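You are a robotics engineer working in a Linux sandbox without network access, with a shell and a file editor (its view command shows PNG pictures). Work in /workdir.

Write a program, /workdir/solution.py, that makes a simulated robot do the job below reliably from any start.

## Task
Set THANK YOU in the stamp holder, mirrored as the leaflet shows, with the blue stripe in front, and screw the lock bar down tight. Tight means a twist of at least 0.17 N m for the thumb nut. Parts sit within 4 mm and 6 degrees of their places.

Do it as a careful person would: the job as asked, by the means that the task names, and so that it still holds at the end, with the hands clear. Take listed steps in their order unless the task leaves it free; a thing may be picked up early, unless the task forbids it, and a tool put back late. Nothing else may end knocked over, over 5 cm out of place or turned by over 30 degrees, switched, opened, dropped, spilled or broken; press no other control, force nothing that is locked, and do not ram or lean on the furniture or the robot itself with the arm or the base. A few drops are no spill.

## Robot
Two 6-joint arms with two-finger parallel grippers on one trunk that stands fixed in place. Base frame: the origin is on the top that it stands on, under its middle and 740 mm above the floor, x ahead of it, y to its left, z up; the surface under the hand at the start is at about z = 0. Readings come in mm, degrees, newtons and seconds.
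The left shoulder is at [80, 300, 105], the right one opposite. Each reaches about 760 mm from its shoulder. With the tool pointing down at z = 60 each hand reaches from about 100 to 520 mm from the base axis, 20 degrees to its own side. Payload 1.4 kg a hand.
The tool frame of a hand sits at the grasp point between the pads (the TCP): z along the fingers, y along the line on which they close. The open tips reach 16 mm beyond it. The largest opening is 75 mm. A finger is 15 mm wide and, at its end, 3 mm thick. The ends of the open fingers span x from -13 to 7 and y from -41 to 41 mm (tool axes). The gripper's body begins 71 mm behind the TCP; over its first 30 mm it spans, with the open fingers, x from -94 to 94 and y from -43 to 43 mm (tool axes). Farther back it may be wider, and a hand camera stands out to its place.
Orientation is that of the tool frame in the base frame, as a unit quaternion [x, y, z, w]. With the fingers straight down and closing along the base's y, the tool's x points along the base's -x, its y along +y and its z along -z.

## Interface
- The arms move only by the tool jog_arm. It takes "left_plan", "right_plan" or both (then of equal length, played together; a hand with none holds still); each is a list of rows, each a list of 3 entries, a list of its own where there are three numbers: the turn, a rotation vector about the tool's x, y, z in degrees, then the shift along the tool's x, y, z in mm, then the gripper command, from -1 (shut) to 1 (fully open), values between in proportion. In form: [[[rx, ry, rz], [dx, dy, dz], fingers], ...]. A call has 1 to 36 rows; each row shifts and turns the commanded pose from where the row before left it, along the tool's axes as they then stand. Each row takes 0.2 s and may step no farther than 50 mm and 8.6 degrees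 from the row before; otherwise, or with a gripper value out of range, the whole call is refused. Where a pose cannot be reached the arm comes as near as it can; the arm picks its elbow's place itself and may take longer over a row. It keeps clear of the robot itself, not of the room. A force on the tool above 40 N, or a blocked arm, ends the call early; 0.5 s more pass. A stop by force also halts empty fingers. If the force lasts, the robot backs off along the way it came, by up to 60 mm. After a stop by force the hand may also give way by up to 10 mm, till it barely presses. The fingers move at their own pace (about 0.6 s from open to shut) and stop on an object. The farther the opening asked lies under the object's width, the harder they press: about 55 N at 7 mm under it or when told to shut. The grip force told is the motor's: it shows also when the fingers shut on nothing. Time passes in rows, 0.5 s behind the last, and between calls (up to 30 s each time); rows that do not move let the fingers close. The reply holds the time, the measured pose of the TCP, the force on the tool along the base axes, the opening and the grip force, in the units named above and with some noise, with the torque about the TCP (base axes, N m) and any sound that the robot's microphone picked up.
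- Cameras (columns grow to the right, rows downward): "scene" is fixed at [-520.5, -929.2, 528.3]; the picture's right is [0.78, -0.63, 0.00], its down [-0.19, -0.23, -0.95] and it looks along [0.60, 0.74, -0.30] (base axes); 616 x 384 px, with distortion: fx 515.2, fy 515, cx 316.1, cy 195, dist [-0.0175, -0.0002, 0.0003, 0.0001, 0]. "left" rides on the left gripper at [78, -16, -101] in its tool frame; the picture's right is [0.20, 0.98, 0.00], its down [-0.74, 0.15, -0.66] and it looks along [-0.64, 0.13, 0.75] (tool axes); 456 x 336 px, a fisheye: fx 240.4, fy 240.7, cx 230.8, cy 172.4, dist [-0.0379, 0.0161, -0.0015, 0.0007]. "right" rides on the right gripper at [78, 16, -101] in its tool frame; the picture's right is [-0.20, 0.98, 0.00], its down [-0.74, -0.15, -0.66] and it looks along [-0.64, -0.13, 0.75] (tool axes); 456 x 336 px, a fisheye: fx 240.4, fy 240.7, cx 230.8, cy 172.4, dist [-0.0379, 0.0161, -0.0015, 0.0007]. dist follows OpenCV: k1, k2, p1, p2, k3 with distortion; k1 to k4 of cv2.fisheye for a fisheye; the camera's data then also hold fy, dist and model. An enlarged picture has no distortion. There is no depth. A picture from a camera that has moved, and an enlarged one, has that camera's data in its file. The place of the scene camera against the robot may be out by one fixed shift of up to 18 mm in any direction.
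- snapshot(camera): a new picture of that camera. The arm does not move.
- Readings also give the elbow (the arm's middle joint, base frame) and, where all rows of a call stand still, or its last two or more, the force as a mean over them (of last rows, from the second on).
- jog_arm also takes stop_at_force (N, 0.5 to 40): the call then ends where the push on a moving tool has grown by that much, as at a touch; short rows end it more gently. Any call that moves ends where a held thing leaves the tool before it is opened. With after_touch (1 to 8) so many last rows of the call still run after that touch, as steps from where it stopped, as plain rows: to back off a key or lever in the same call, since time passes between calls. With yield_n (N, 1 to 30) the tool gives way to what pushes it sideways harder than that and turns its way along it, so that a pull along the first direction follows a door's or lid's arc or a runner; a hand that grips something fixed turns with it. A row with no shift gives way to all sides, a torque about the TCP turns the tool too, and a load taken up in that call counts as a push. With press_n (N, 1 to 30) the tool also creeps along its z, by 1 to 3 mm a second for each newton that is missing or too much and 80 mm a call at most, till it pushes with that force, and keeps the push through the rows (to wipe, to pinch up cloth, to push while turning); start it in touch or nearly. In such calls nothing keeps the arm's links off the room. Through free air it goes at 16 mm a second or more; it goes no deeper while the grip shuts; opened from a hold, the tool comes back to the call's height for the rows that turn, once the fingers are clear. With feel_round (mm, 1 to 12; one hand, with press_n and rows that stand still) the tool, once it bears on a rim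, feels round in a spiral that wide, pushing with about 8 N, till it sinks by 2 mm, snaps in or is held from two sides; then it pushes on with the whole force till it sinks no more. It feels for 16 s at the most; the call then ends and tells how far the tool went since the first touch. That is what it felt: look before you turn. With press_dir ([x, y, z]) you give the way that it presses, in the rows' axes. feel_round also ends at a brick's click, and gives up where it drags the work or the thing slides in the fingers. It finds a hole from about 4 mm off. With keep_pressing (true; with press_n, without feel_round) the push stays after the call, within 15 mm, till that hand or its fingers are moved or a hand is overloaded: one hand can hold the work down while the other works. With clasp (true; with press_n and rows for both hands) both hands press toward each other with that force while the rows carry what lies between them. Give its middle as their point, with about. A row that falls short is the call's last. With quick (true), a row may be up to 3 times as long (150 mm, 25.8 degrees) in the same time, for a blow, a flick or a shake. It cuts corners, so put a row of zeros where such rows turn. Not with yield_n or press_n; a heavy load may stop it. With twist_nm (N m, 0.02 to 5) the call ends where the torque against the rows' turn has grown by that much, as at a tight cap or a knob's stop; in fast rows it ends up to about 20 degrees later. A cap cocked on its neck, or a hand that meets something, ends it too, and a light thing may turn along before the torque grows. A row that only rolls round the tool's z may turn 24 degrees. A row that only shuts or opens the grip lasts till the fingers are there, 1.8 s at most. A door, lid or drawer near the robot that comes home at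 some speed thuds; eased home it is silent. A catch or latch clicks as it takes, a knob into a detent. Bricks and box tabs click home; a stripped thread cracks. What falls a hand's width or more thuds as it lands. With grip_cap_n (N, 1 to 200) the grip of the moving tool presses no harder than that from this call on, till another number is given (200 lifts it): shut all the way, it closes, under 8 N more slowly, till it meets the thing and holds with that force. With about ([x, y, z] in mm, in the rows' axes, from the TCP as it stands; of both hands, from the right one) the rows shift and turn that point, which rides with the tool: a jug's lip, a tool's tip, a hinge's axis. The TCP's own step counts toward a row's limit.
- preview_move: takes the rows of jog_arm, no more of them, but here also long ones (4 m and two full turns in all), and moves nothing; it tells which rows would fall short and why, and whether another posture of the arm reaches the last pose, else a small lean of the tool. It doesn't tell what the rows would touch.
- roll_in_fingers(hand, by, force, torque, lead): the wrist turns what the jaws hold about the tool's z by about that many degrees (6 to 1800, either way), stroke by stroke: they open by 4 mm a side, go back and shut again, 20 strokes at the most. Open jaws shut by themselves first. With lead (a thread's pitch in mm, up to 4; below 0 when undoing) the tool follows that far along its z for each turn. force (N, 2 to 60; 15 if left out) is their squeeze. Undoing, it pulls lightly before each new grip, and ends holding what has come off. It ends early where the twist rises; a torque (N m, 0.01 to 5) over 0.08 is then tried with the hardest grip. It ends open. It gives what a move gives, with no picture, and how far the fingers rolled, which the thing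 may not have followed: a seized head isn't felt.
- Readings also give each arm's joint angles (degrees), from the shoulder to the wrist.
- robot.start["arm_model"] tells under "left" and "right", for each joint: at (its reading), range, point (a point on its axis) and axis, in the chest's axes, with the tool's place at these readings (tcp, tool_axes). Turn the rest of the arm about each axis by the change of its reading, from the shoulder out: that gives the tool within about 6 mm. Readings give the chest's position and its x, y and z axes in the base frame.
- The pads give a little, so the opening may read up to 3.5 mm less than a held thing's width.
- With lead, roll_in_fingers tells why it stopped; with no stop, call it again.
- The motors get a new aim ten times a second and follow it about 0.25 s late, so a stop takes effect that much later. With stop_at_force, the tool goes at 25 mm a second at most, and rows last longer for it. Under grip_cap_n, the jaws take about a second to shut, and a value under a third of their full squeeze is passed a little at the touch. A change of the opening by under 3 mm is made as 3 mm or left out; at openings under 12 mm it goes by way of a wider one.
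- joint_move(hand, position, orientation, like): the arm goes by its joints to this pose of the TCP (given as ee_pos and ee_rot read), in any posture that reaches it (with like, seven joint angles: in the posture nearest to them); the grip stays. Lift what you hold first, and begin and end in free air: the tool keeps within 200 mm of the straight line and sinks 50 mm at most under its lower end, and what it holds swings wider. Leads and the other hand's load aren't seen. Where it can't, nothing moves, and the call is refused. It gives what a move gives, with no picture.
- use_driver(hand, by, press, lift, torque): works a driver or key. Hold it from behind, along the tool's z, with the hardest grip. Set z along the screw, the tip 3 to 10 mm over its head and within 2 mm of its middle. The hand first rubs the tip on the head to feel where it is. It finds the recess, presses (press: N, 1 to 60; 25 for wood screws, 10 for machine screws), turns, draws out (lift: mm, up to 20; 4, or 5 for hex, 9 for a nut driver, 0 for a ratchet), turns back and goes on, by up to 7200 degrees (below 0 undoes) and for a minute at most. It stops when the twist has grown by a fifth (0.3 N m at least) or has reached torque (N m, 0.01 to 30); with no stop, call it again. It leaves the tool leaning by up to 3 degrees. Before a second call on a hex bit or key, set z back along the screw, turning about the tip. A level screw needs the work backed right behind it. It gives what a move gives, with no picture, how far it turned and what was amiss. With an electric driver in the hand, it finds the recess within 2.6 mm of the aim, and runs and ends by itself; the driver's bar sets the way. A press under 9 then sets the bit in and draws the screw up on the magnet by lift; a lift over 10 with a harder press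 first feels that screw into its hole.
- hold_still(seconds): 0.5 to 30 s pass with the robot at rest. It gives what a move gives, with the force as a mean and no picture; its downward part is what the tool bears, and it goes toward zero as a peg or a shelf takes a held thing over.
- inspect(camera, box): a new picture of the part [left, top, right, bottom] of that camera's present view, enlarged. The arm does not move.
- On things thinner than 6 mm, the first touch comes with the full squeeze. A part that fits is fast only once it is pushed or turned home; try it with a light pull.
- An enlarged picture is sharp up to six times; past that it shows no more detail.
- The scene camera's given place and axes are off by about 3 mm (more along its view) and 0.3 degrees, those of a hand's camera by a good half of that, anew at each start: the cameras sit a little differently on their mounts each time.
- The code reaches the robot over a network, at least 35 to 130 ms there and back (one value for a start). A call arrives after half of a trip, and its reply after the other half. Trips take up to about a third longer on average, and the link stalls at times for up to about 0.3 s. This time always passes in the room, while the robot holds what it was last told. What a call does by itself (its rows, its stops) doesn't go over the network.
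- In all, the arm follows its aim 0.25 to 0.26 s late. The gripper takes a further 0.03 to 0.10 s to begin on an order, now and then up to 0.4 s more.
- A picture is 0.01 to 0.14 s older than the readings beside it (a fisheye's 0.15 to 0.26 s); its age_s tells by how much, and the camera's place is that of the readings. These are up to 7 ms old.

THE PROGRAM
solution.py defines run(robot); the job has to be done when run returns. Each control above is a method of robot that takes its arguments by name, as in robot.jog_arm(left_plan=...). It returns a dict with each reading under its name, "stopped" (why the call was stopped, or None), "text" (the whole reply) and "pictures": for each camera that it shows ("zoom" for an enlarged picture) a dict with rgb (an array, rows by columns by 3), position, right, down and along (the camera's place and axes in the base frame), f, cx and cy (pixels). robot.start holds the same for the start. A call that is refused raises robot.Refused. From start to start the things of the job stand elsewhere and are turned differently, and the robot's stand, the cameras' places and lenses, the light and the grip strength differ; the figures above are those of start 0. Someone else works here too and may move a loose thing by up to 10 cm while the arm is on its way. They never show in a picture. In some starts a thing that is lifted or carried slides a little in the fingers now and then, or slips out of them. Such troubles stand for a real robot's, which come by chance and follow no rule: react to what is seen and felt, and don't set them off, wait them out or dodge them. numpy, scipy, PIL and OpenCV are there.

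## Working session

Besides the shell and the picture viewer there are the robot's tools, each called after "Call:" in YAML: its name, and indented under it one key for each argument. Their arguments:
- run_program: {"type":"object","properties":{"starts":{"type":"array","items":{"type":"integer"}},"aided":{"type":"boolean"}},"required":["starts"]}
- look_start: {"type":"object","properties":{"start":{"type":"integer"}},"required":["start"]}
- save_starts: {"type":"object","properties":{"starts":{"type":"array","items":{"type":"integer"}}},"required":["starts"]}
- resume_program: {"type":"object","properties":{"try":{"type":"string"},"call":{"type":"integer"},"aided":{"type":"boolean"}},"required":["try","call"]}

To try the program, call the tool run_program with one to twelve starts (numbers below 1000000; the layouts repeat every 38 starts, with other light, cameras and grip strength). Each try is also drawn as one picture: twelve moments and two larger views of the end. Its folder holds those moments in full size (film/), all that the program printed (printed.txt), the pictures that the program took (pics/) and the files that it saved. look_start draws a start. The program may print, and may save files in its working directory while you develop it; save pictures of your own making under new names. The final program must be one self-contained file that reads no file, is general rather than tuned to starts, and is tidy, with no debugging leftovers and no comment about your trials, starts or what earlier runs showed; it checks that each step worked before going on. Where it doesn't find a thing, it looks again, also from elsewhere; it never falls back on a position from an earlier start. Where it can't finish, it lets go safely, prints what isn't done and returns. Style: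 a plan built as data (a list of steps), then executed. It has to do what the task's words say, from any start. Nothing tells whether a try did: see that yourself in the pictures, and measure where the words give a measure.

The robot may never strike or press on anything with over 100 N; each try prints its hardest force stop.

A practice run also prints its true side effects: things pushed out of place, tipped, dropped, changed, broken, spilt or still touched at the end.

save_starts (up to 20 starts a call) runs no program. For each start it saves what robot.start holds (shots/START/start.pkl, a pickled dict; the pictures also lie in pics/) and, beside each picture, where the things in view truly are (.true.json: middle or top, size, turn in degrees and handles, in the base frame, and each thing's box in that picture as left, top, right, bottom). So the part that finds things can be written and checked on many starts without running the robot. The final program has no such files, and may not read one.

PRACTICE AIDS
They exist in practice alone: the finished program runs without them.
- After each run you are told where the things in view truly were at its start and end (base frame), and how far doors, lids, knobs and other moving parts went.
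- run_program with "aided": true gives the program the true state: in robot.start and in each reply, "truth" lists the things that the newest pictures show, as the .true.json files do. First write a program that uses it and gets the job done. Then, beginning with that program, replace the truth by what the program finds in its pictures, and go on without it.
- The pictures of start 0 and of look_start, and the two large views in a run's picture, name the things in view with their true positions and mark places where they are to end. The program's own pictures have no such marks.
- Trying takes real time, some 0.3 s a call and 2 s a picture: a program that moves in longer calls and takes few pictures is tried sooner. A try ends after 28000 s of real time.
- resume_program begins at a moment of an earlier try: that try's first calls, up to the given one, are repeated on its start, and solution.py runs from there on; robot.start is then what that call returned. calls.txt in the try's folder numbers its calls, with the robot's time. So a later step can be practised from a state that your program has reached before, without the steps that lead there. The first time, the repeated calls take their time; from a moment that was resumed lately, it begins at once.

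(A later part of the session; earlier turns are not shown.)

Call:
run_program:
  starts: [9,13,47,21,3,5,6,7,8,10]
  aided: true

```text
start 9: the program ran to its end; ended at 3205 s after 2245 calls; force stops 0; side effects: none; picture: runs/030_start9/film.png
truly, at the start (base frame, mm): stamp holder middle [261.0, 19.0, 21.0], turned -97.0 degrees; letter t block middle [416.0, -83.0, 17.0], turned -168.0 degrees; letter h block middle [111.0, 135.0, 17.0], turned -26.0 degrees; letter a block middle [225.0, -119.0, 17.0], turned 112.0 degrees; letter n block middle [408.0, 246.0, 17.0], turned -119.0 degrees; letter k block middle [338.0, 182.0, 17.0], turned 64.0 degrees; heart block middle [292.0, 154.0, 17.0], turned -97.0 degrees; letter y block middle [404.0, -142.0, 17.0], turned -178.0 degrees; letter o block middle [43.0, -104.0, 17.0], turned 117.0 degrees; letter u block middle [254.0, 196.0, 17.0], turned 127.0 degrees; heart block middle [109.0, 51.0, 17.0], turned -7.0 degrees; lock bar middle [391.0, 30.0, 6.0], turned 57.0 degrees; thumb nut middle [356.0, -221.0, 7.0], turned 26.0 degrees; thumb nut middle [123.0, -119.0, 7.0], turned -177.0 degrees; lantern post middle [385.0, -333.0, 80.0], turned 90.0 degrees; letter v block middle [275.0, 315.0, 17.0], turned -89.0 degrees
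truly, at the end (base frame, mm): stamp holder middle [260.0, 20.0, 21.0], turned -97.0 degrees; letter t block middle [280.0, -24.0, 29.0], turned -97.0 degrees; letter h block middle [25.0, 97.0, 17.0], turned -26.0 degrees; letter a block middle [284.0, 11.0, 29.0], turned -97.0 degrees; letter n block middle [400.0, 249.0, 12.0], turned -118.0 degrees; letter k block middle [310.0, 189.0, 17.0], turned 62.0 degrees; heart block middle [247.0, 58.0, 29.0], turned -97.0 degrees; letter y block middle [240.0, 2.0, 29.0], turned -96.0 degrees; letter o block middle [242.0, 22.0, 29.0], turned 84.0 degrees; letter u block middle [249.0, 200.0, 10.0], turned 125.0 degrees; heart block middle [237.0, -18.0, 29.0], turned -96.0 degrees; lock bar middle [391.0, 30.0, 9.0], turned 58.0 degrees; thumb nut middle [255.0, -50.0, 36.0], turned 110.0 degrees; thumb nut middle [272.0, 89.0, 36.0], turned -129.0 degrees; doily panel middle [235.0, -437.0, 59.0], turned 0.0 degrees; doily panel middle [235.0, -475.0, 59.0], turned 0.0 degrees
truly, parts that move: pink mailer right lid wing turns from 90 (shut) to 0 (open) degrees: 0 at the start, 0 to 0 on the way, 0 at the end
finished

start 13: the program ran to its end; ended at 2254 s after 1339 calls; force stops 0; side effects: none; picture: runs/030_start13/film.png
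truly, at the start (base frame, mm): stamp holder middle [352.0, 47.0, 21.0], turned -84.0 degrees; letter t block middle [246.0, 72.0, 17.0], turned 104.0 degrees; letter h block middle [222.0, 126.0, 17.0], turned -11.0 degrees; letter a block middle [212.0, 202.0, 17.0], turned 29.0 degrees; letter n block middle [235.0, 7.0, 17.0], turned -117.0 degrees; letter k block middle [244.0, 314.0, 17.0], turned -115.0 degrees; heart block middle [488.0, 110.0, 17.0], turned 119.0 degrees; letter y block middle [510.0, -198.0, 17.0], turned 76.0 degrees; letter o block middle [71.0, -129.0, 17.0], turned -137.0 degrees; heart block middle [267.0, 256.0, 17.0], turned -52.0 degrees; lock bar middle [455.0, -38.0, 6.0], turned -84.0 degrees; thumb nut middle [176.0, -142.0, 7.0], turned -125.0 degrees; thumb nut middle [475.0, 229.0, 7.0], turned -4.0 degrees; letter e block middle [325.0, -195.0, 17.0], turned -87.0 degrees; letter v block middle [325.0, 315.0, 17.0], turned -89.0 degrees; lantern post middle [435.0, -333.0, 80.0], turned 90.0 degrees
truly, at the end (base frame, mm): stamp holder middle [352.0, 47.0, 21.0], turned -85.0 degrees; letter t block middle [380.0, 9.0, 29.0], turned -85.0 degrees; letter h block middle [379.0, 29.0, 29.0], turned -85.0 degrees; letter a block middle [377.0, 49.0, 29.0], turned -85.0 degrees; letter n block middle [375.0, 69.0, 29.0], turned -85.0 degrees; letter k block middle [373.0, 89.0, 29.0], turned -85.0 degrees; heart block middle [337.0, 5.0, 29.0], turned -85.0 degrees; letter y block middle [335.0, 25.0, 29.0], turned -85.0 degrees; letter o block middle [333.0, 45.0, 29.0], turned -85.0 degrees; letter u block middle [331.0, 65.0, 29.0], turned -85.0 degrees; heart block middle [330.0, 86.0, 29.0], turned -84.0 degrees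; lock bar middle [355.0, 47.0, 24.0], turned -85.0 degrees; thumb nut middle [349.0, 117.0, 36.0], turned 125.0 degrees; thumb nut middle [361.0, -22.0, 36.0], turned -88.0 degrees; doily panel middle [285.0, -437.0, 59.0], turned 0.0 degrees; doily panel middle [285.0, -475.0, 59.0], turned 0.0 degrees
truly, parts that move: pink mailer right inner wall turns from 90 (shut) to 0 (open) degrees: 0 at the start, 0 to 0 on the way, 0 at the end; pink mailer right back ear turns from 90 (shut) to 0 (open) degrees: 0 at the start, 0 to 0 on the way, 0 at the end
finished

start 47: the program ran to its end; ended at 1671 s after 792 calls; force stops 0; side effects: none; picture: runs/030_start47/film.png
truly, at the start (base frame, mm): stamp holder middle [261.0, 19.0, 21.0], turned -97.0 degrees; letter t block middle [416.0, -83.0, 17.0], turned -168.0 degrees; letter h block middle [111.0, 135.0, 17.0], turned -26.0 degrees; letter a block middle [225.0, -119.0, 17.0], turned 112.0 degrees; letter n block middle [408.0, 246.0, 17.0], turned -119.0 degrees; letter k block middle [338.0, 182.0, 17.0], turned 64.0 degrees; heart block middle [292.0, 154.0, 17.0], turned -97.0 degrees; letter y block middle [404.0, -142.0, 17.0], turned -178.0 degrees; letter o block middle [43.0, -104.0, 17.0], turned 117.0 degrees; letter u block middle [254.0, 196.0, 17.0], turned 127.0 degrees; heart block middle [109.0, 51.0, 17.0], turned -7.0 degrees; lock bar middle [391.0, 30.0, 6.0], turned 57.0 degrees; thumb nut middle [356.0, -221.0, 7.0], turned 26.0 degrees; thumb nut middle [123.0, -119.0, 7.0], turned -177.0 degrees; lantern post middle [385.0, -333.0, 80.0], turned 90.0 degrees; letter v block middle [275.0, 315.0, 17.0], turned -89.0 degrees
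truly, at the end (base frame, mm): stamp holder middle [261.0, 19.0, 21.0], turned -97.0 degrees; letter t block middle [281.0, -24.0, 29.0], turned -97.0 degrees; letter h block middle [284.0, -4.0, 29.0], turned -97.0 degrees; letter a block middle [286.0, 16.0, 29.0], turned -98.0 degrees; letter n block middle [289.0, 36.0, 29.0], turned 83.0 degrees; letter k block middle [291.0, 57.0, 29.0], turned -97.0 degrees; heart block middle [248.0, 62.0, 29.0], turned -97.0 degrees; letter y block middle [241.0, 1.0, 29.0], turned -96.0 degrees; letter o block middle [243.0, 21.0, 29.0], turned -96.0 degrees; letter u block middle [245.0, 41.0, 29.0], turned -97.0 degrees; heart block middle [238.0, -19.0, 29.0], turned -96.0 degrees; lock bar middle [265.0, 18.0, 24.0], turned -97.0 degrees; thumb nut middle [256.0, -51.0, 36.0], turned 79.0 degrees; thumb nut middle [273.0, 88.0, 36.0], turned 58.0 degrees; doily panel middle [235.0, -437.0, 59.0], turned 0.0 degrees; doily panel middle [235.0, -475.0, 59.0], turned 0.0 degrees
finished

start 21: the program ran to its end; ended at 1829 s after 926 calls; force stops 0; side effects: none; picture: runs/030_start21/film.png
truly, at the start (base frame, mm): stamp holder middle [286.0, -40.0, 21.0], turned -90.0 degrees; letter t block middle [431.0, 91.0, 17.0], turned -140.0 degrees; letter h block middle [171.0, -64.0, 17.0], turned -17.0 degrees; letter a block middle [324.0, 99.0, 17.0], turned 23.0 degrees; letter n block middle [360.0, -9.0, 17.0], turned 179.0 degrees; letter k block middle [55.0, 154.0, 17.0], turned -73.0 degrees; heart block middle [173.0, -137.0, 17.0], turned 44.0 degrees; letter y block middle [102.0, -41.0, 17.0], turned -139.0 degrees; letter o block middle [177.0, 80.0, 17.0], turned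 22.0 degrees; letter u block middle [184.0, -201.0, 17.0], turned -99.0 degrees; heart block middle [178.0, 8.0, 17.0], turned 0.0 degrees; lock bar middle [429.0, -76.0, 6.0], turned -70.0 degrees; thumb nut middle [248.0, 102.0, 7.0], turned 164.0 degrees; thumb nut middle [127.0, -126.0, 7.0], turned -83.0 degrees; lantern post middle [385.0, -433.0, 80.0], turned 90.0 degrees; letter e block middle [275.0, -295.0, 17.0], turned -87.0 degrees
truly, at the end (base frame, mm): stamp holder middle [286.0, -40.0, 21.0], turned -90.0 degrees; letter t block middle [311.0, -81.0, 29.0], turned -90.0 degrees; letter h block middle [311.0, -61.0, 29.0], turned -90.0 degrees; letter a block middle [311.0, -41.0, 29.0], turned -90.0 degrees; letter n block middle [311.0, -21.0, 29.0], turned 90.0 degrees; letter k block middle [310.0, -1.0, 29.0], turned -90.0 degrees; heart block middle [268.0, 0.0, 29.0], turned -90.0 degrees; letter y block middle [267.0, -61.0, 29.0], turned -90.0 degrees; letter o block middle [268.0, -41.0, 29.0], turned 90.0 degrees; letter u block middle [268.0, -21.0, 29.0], turned -90.0 degrees; heart block middle [268.0, -81.0, 29.0], turned -90.0 degrees; lock bar middle [289.0, -40.0, 24.0], turned -90.0 degrees; thumb nut middle [289.0, -110.0, 36.0], turned 84.0 degrees; thumb nut middle [289.0, 30.0, 36.0], turned 157.0 degrees; doily panel middle [235.0, -461.0, 59.0], turned 0.0 degrees; doily panel middle [235.0, -499.0, 59.0], turned 0.0 degrees
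truly, parts that move: pink mailer right lid wing turns from 90 (shut) to 0 (open) degrees: 0 at the start, 0 to 0 on the way, 0 at the end; pink mailer right back ear turns from 90 (shut) to 0 (open) degrees: 0 at the start, 0 to 0 on the way, 0 at the end
finished

start 3: the program ran to its end; ended at 2169 s after 1036 calls; force stops 0; side effects: none; picture: runs/030_start3/film.png
truly, at the start (base frame, mm): stamp holder middle [309.0, 106.0, 21.0], turned -90.0 degrees; letter t block middle [427.0, 7.0, 17.0], turned -112.0 degrees; letter h block middle [453.0, 381.0, 17.0], turned 100.0 degrees; letter a block middle [527.0, -131.0, 17.0], turned -157.0 degrees; letter n block middle [254.0, 299.0, 17.0], turned -129.0 degrees; letter k block middle [414.0, 147.0, 17.0], turned -45.0 degrees; heart block middle [216.0, 124.0, 17.0], turned 103.0 degrees; letter y block middle [157.0, 56.0, 17.0], turned 150.0 degrees; letter o block middle [234.0, 245.0, 17.0], turned -7.0 degrees; letter u block middle [371.0, -75.0, 17.0], turned -94.0 degrees; heart block middle [286.0, -25.0, 17.0], turned 6.0 degrees; lock bar middle [478.0, 193.0, 6.0], turned 102.0 degrees; thumb nut middle [169.0, 178.0, 7.0], turned 13.0 degrees; thumb nut middle [171.0, -100.0, 7.0], turned -147.0 degrees; lantern post middle [434.0, -285.0, 80.0], turned 90.0 degrees; lantern post middle [435.0, -341.0, 80.0], turned 90.0 degrees
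truly, at the end (base frame, mm): stamp holder middle [309.0, 106.0, 21.0], turned -90.0 degrees; letter t block middle [334.0, 65.0, 29.0], turned -90.0 degrees; letter h block middle [334.0, 85.0, 29.0], turned 90.0 degrees; letter a block middle [334.0, 105.0, 29.0], turned -90.0 degrees; letter n block middle [334.0, 125.0, 29.0], turned 90.0 degrees; letter k block middle [334.0, 145.0, 29.0], turned -90.0 degrees; heart block middle [216.0, 124.0, 17.0], turned 103.0 degrees; letter y block middle [291.0, 80.0, 29.0], turned -91.0 degrees; letter o block middle [291.0, 101.0, 29.0], turned -91.0 degrees; letter u block middle [291.0, 124.0, 29.0], turned -90.0 degrees; heart block middle [291.0, 145.0, 29.0], turned -91.0 degrees; lock bar middle [312.0, 105.0, 24.0], turned 89.0 degrees; thumb nut middle [312.0, 36.0, 36.0], turned -128.0 degrees; thumb nut middle [313.0, 176.0, 36.0], turned 100.0 degrees; doily panel middle [285.0, -425.0, 59.0], turned 0.0 degrees; doily panel middle [285.0, -387.0, 59.0], turned 0.0 degrees
finished

start 5: the program ran to its end; ended at 2231 s after 1210 calls; force stops 0; side effects: none; picture: runs/030_start5/film.png
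truly, at the start (base frame, mm): stamp holder middle [336.0, 10.0, 21.0], turned -90.0 degrees; letter h block middle [406.0, 232.0, 17.0], turned -45.0 degrees; letter a block middle [414.0, -26.0, 17.0], turned 106.0 degrees; letter n block middle [247.0, -47.0, 17.0], turned 43.0 degrees; letter k block middle [406.0, 181.0, 17.0], turned -93.0 degrees; heart block middle [240.0, 202.0, 17.0], turned 87.0 degrees; letter y block middle [209.0, -133.0, 17.0], turned -167.0 degrees; letter o block middle [47.0, -94.0, 17.0], turned -5.0 degrees; letter u block middle [201.0, -5.0, 17.0], turned 119.0 degrees; heart block middle [285.0, 194.0, 17.0], turned 97.0 degrees; lock bar middle [455.0, 10.0, 6.0], turned -88.0 degrees; thumb nut middle [276.0, -138.0, 7.0], turned -131.0 degrees; thumb nut middle [355.0, -144.0, 7.0], turned 127.0 degrees; lantern post middle [435.0, -383.0, 80.0], turned 90.0 degrees; letter v block middle [325.0, 265.0, 17.0], turned -89.0 degrees; letter e block middle [325.0, -245.0, 17.0], turned -87.0 degrees
truly, at the end (base frame, mm): stamp holder middle [335.0, 10.0, 21.0], turned -91.0 degrees; letter t block middle [360.0, -31.0, 29.0], turned -91.0 degrees; letter h block middle [360.0, -11.0, 29.0], turned -91.0 degrees; letter a block middle [360.0, 9.0, 29.0], turned -91.0 degrees; letter n block middle [360.0, 29.0, 29.0], turned -91.0 degrees; letter k block middle [361.0, 49.0, 29.0], turned -91.0 degrees; heart block middle [317.0, 50.0, 29.0], turned -91.0 degrees; letter y block middle [317.0, -11.0, 29.0], turned -91.0 degrees; letter o block middle [317.0, 9.0, 29.0], turned 89.0 degrees; letter u block middle [317.0, 30.0, 29.0], turned -91.0 degrees; heart block middle [317.0, -31.0, 29.0], turned -91.0 degrees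; lock bar middle [338.0, 10.0, 24.0], turned -91.0 degrees; thumb nut middle [337.0, -61.0, 36.0], turned 134.0 degrees; thumb nut middle [339.0, 79.0, 36.0], turned 125.0 degrees; doily panel middle [285.0, -449.0, 59.0], turned 0.0 degrees; doily panel middle [285.0, -487.0, 59.0], turned 0.0 degrees
truly, parts that move: pink mailer right back ear turns from 90 (shut) to 0 (open) degrees: 0 at the start, 0 to 0 on the way, 0 at the end; pink mailer right lid wing turns from 90 (shut) to 0 (open) degrees: 0 at the start, 0 to 0 on the way, 0 at the end; pink mailer right inner wall turns from 90 (shut) to 0 (open) degrees: 0 at the start, 0 to 0 on the way, 0 at the end
finished

start 6: the program ran to its end; ended at 2624 s after 1326 calls; force stops 0; side effects: none; picture: runs/030_start6/film.png
truly, at the start (base frame, mm): stamp holder middle [258.0, 47.0, 21.0], turned -89.0 degrees; letter t block middle [0.0, -124.0, 17.0], turned 81.0 degrees; letter h block middle [149.0, 14.0, 17.0], turned -124.0 degrees; letter a block middle [300.0, -125.0, 17.0], turned -64.0 degrees; letter k block middle [127.0, 183.0, 17.0], turned 51.0 degrees; heart block middle [203.0, 336.0, 17.0], turned 75.0 degrees; letter y block middle [135.0, 66.0, 17.0], turned 124.0 degrees; letter o block middle [99.0, -46.0, 17.0], turned 161.0 degrees; letter u block middle [210.0, 170.0, 17.0], turned -158.0 degrees; heart block middle [387.0, 148.0, 17.0], turned -153.0 degrees; lock bar middle [373.0, 22.0, 6.0], turned -103.0 degrees; thumb nut middle [25.0, -79.0, 7.0], turned 39.0 degrees; thumb nut middle [316.0, -198.0, 7.0], turned -121.0 degrees; lantern post middle [335.0, -383.0, 80.0], turned 90.0 degrees; lantern post middle [335.0, -431.0, 80.0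], turned 90.0 degrees; letter v block middle [225.0, 265.0, 17.0], turned -89.0 degrees
truly, at the end (base frame, mm): stamp holder middle [256.0, 47.0, 21.0], turned -90.0 degrees; letter t block middle [282.0, 6.0, 29.0], turned -90.0 degrees; letter h block middle [282.0, 26.0, 29.0], turned -90.0 degrees; letter a block middle [281.0, 46.0, 29.0], turned -89.0 degrees; letter n block middle [282.0, 67.0, 29.0], turned 90.0 degrees; letter k block middle [281.0, 87.0, 29.0], turned -90.0 degrees; heart block middle [239.0, 6.0, 29.0], turned -89.0 degrees; letter y block middle [239.0, 26.0, 29.0], turned -90.0 degrees; letter o block middle [239.0, 46.0, 29.0], turned 90.0 degrees; letter u block middle [238.0, 67.0, 29.0], turned -90.0 degrees; heart block middle [238.0, 87.0, 29.0], turned -90.0 degrees; lock bar middle [260.0, 47.0, 24.0], turned -89.0 degrees; thumb nut middle [259.0, 117.0, 36.0], turned 9.0 degrees; thumb nut middle [260.0, -23.0, 36.0], turned 28.0 degrees; lantern post middle [335.0, -431.0, 80.0], turned 90.0 degrees; lantern post middle [335.0, -479.0, 80.0], turned 0.0 degrees
truly, parts that move: pink mailer right lid wing turns from 90 (shut) to 0 (open) degrees: 0 at the start, 0 to 0 on the way, 0 at the end
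finished

start 7: the program ran to its end; ended at 2297 s after 965 calls; force stops 0; side effects: none; picture: runs/030_start7/film.png
truly, at the start (base frame, mm): stamp holder middle [339.0, -2.0, 21.0], turned -97.0 degrees; letter t block middle [425.0, -150.0, 17.0], turned -177.0 degrees; letter h block middle [452.0, 131.0, 17.0], turned -114.0 degrees; letter a block middle [196.0, 226.0, 17.0], turned 159.0 degrees; letter n block middle [313.0, 160.0, 17.0], turned -15.0 degrees; letter k block middle [242.0, -11.0, 17.0], turned 14.0 degrees; heart block middle [262.0, 149.0, 17.0], turned 102.0 degrees; letter y block middle [146.0, -48.0, 17.0], turned 149.0 degrees; letter o block middle [405.0, -262.0, 17.0], turned -166.0 degrees; letter u block middle [234.0, 305.0, 17.0], turned 163.0 degrees; heart block middle [286.0, -162.0, 17.0], turned 39.0 degrees; lock bar middle [446.0, -34.0, 6.0], turned 100.0 degrees; thumb nut middle [238.0, 48.0, 7.0], turned 99.0 degrees; thumb nut middle [130.0, 24.0, 7.0], turned 71.0 degrees; lantern post middle [435.0, -383.0, 80.0], turned 90.0 degrees; letter v block middle [325.0, 265.0, 17.0], turned -89.0 degrees
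truly, at the end (base frame, mm): stamp holder middle [339.0, -2.0, 21.0], turned -96.0 degrees; letter t block middle [359.0, -46.0, 29.0], turned -97.0 degrees; letter h block middle [361.0, -26.0, 29.0], turned -97.0 degrees; letter a block middle [363.0, -6.0, 29.0], turned -97.0 degrees; letter n block middle [365.0, 14.0, 29.0], turned -97.0 degrees; letter k block middle [368.0, 34.0, 29.0], turned -97.0 degrees; heart block middle [316.0, -41.0, 29.0], turned -97.0 degrees; letter y block middle [319.0, -21.0, 29.0], turned -97.0 degrees; letter o block middle [321.0, -1.0, 29.0], turned -96.0 degrees; letter u block middle [323.0, 19.0, 29.0], turned -96.0 degrees; heart block middle [325.0, 39.0, 29.0], turned -96.0 degrees; lock bar middle [342.0, -2.0, 24.0], turned 84.0 degrees; thumb nut middle [350.0, 67.0, 36.0], turned -24.0 degrees; thumb nut middle [334.0, -72.0, 36.0], turned -118.0 degrees; doily panel middle [285.0, -449.0, 59.0], turned 0.0 degrees; doily panel middle [285.0, -411.0, 59.0], turned 0.0 degrees
truly, parts that move: pink mailer right back ear turns from 90 (shut) to 0 (open) degrees: 0 at the start, 0 to 0 on the way, 0 at the end; pink mailer right lid wing turns from 90 (shut) to 0 (open) degrees: 0 at the start, 0 to 0 on the way, 0 at the end; pink mailer right inner wall turns from 90 (shut) to 0 (open) degrees: 0 at the start, 0 to 0 on the way, 0 at the end
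finished

start 8: the program ran to its end; ended at 1905 s after 2044 calls; force stops 0; side effects: none; picture: runs/030_start8/film.png
truly, at the start (base frame, mm): stamp holder middle [292.0, -26.0, 21.0], turned -100.0 degrees; letter t block middle [170.0, -18.0, 17.0], turned 173.0 degrees; letter h block middle [107.0, -130.0, 17.0], turned -31.0 degrees; letter a block middle [244.0, -208.0, 17.0], turned 91.0 degrees; letter n block middle [125.0, -72.0, 17.0], turned 117.0 degrees; letter k block middle [189.0, -68.0, 17.0], turned -37.0 degrees; heart block middle [78.0, -23.0, 17.0], turned 135.0 degrees; letter y block middle [288.0, -165.0, 17.0], turned 174.0 degrees; letter u block middle [373.0, 125.0, 17.0], turned 15.0 degrees; heart block middle [283.0, 173.0, 17.0], turned -50.0 degrees; lock bar middle [414.0, -139.0, 6.0], turned -99.0 degrees; thumb nut middle [198.0, 76.0, 7.0], turned 71.0 degrees; thumb nut middle [329.0, -352.0, 7.0], turned 60.0 degrees; lantern post middle [385.0, -433.0, 80.0], turned 90.0 degrees; letter e block middle [275.0, -295.0, 17.0], turned -87.0 degrees; letter v block middle [275.0, 215.0, 17.0], turned -89.0 degrees
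truly, at the end (base frame, mm): stamp holder middle [291.0, -25.0, 21.0], turned -100.0 degrees; letter t block middle [309.0, -70.0, 29.0], turned -100.0 degrees; letter h block middle [313.0, -50.0, 29.0], turned -100.0 degrees; letter a block middle [316.0, -30.0, 29.0], turned -100.0 degrees; letter n block middle [320.0, -11.0, 29.0], turned 80.0 degrees; letter k block middle [323.0, 9.0, 29.0], turned -100.0 degrees; heart block middle [78.0, -23.0, 17.0], turned 135.0 degrees; letter y block middle [270.0, -41.0, 29.0], turned -100.0 degrees; letter o block middle [275.0, -15.0, 29.0], turned 80.0 degrees; letter u block middle [279.0, 8.0, 29.0], turned -100.0 degrees; heart block middle [283.0, 173.0, 17.0], turned -50.0 degrees; lock bar middle [295.0, -26.0, 24.0], turned -100.0 degrees; thumb nut middle [307.0, 43.0, 36.0], turned -57.0 degrees; thumb nut middle [283.0, -95.0, 36.0], turned 165.0 degrees; doily panel middle [235.0, -461.0, 59.0], turned 0.0 degrees; doily panel middle [235.0, -499.0, 59.0], turned 0.0 degrees
truly, parts that move: pink mailer right lid wing turns from 90 (shut) to 0 (open) degrees: 0 at the start, 0 to 0 on the way, 0 at the end; pink mailer right back ear turns from 90 (shut) to 0 (open) degrees: 0 at the start, 0 to 0 on the way, 0 at the end
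finished

start 10: the program ran to its end; ended at 1939 s after 886 calls; force stops 0; side effects: none; picture: runs/030_start10/film.png
truly, at the start (base frame, mm): stamp holder middle [333.0, -20.0, 21.0], turned -87.0 degrees; letter t block middle [448.0, 111.0, 17.0], turned 113.0 degrees; letter a block middle [225.0, -65.0, 17.0], turned 49.0 degrees; letter n block middle [139.0, -67.0, 17.0], turned -86.0 degrees; letter k block middle [288.0, 135.0, 17.0], turned -82.0 degrees; heart block middle [458.0, 189.0, 17.0], turned -2.0 degrees; letter y block middle [164.0, -186.0, 17.0], turned 58.0 degrees; letter o block middle [325.0, -211.0, 17.0], turned 177.0 degrees; letter u block middle [174.0, 27.0, 17.0], turned 129.0 degrees; heart block middle [109.0, 134.0, 17.0], turned 160.0 degrees; lock bar middle [454.0, -73.0, 6.0], turned -96.0 degrees; thumb nut middle [380.0, -164.0, 7.0], turned 62.0 degrees; thumb nut middle [275.0, -246.0, 7.0], turned 57.0 degrees; letter e block middle [325.0, -295.0, 17.0], turned -87.0 degrees; letter v block middle [325.0, 215.0, 17.0], turned -89.0 degrees; lantern post middle [435.0, -433.0, 80.0], turned 90.0 degrees
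truly, at the end (base frame, mm): stamp holder middle [333.0, -20.0, 21.0], turned -87.0 degrees; letter t block middle [360.0, -60.0, 29.0], turned -87.0 degrees; letter h block middle [359.0, -40.0, 29.0], turned -87.0 degrees; letter a block middle [358.0, -20.0, 29.0], turned -87.0 degrees; letter n block middle [358.0, 0.0, 29.0], turned -87.0 degrees; letter k block middle [356.0, 20.0, 29.0], turned -87.0 degrees; heart block middle [317.0, -62.0, 29.0], turned -87.0 degrees; letter y block middle [316.0, -40.0, 29.0], turned -87.0 degrees; letter o block middle [315.0, -20.0, 29.0], turned -87.0 degrees; letter u block middle [314.0, 0.0, 29.0], turned -87.0 degrees; heart block middle [313.0, 20.0, 29.0], turned -87.0 degrees; lock bar middle [337.0, -20.0, 24.0], turned -87.0 degrees; thumb nut middle [333.0, 50.0, 36.0], turned -123.0 degrees; thumb nut middle [340.0, -90.0, 36.0], turned -38.0 degrees; doily panel middle [285.0, -461.0, 59.0], turned 0.0 degrees; doily panel middle [285.0, -499.0, 59.0], turned 0.0 degrees
truly, parts that move: pink mailer right back ear turns from 90 (shut) to 0 (open) degrees: 0 at the start, 0 to 0 on the way, 0 at the end; pink mailer right lid wing turns from 90 (shut) to 0 (open) degrees: 0 at the start, 0 to 0 on the way, 0 at the end; pink mailer right inner wall turns from 90 (shut) to 0 (open) degrees: 0 at the start, 0 to 0 on the way, 0 at the end
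finished
```

```bash
cd /workdir; for s in 9 13 47 21 3 5 6 7 8 10; do echo "--- $s $(tail -1 runs/030_start$s/out.txt)"; grep -E '^(DROP (lies|[A-Za-z]+ from)|set |put |tighten|find the|measure the|   REFUSED|Trace)|BAD' runs/030_start$s/out.txt | cut -c1-130 | uniq -c | head -24; done
```

```text
--- 9 END clock 3205 calls 2245 pics 928 cpu 356 mem 273
      2 set H: out of reach
      2 set H: the fingers did not get round it
      1 set N: the fingers did not get round it
      3 set N: it is nowhere to be seen
      4 set K: the fingers did not get round it
      3 set O: the fingers did not get round it
      2 set U: the fingers did not get round it
      2 set U: it is nowhere to be seen
      1 set the right heart: the fingers did not get round it
      2 set the left heart: the fingers did not get round it
      1 put the lock bar on: the fingers did not get round it
      3 put the lock bar on: it is nowhere to be seen
      3 put the left nut on: the fingers did not get round it
--- 13 END clock 2254 calls 1339 pics 579 cpu 174 mem 266
      1 set K: it does not go in
--- 47 END clock 1671 calls 792 pics 250 cpu 68 mem 261
--- 21 END clock 1829 calls 926 pics 232 cpu 66 mem 257
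      1 set K: out of reach
      2 tighten the right nut: stopped in row 16 (right hand): the held thing left the tool; the commanded pose is now the measured one
      1 tighten the right nut: stopped in row 17 (right hand): the held thing left the tool; the commanded pose is now the measured one
      1 tighten the right nut: stopped in row 12 (right hand): the held thing left the tool; the commanded pose is now the measured one
--- 3 END clock 2169 calls 1036 pics 342 cpu 77 mem 261
      1 set O: it is not there any more
      4 set the right heart: it does not go in
      1 tighten the left nut: the holder is not where it was
--- 5 END clock 2231 calls 1210 pics 486 cpu 150 mem 265
      1 set T: it is not there any more
      1 put the lock bar on: the fingers did not get round it
      2 put the left nut on: the fingers did not get round it
--- 6 END clock 2624 calls 1326 pics 521 cpu 147 mem 259
      1 set K: it does not go in
      1 set the right heart: the fingers did not get round it
      1 put the lock bar on: it does not go on
      2 put the lock bar on: it is nowhere to be seen
--- 7 END clock 2297 calls 965 pics 290 cpu 69 mem 263
      1 put the left nut on: it does not go on
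--- 8 END clock 1905 calls 2044 pics 223 cpu 141 mem 261
      4 set the right heart: it cannot be got hold of
      4 set the left heart: it cannot be got hold of
      1 put the right nut on: the grip missed it
--- 10 END clock 1939 calls 886 pics 264 cpu 63 mem 254
```

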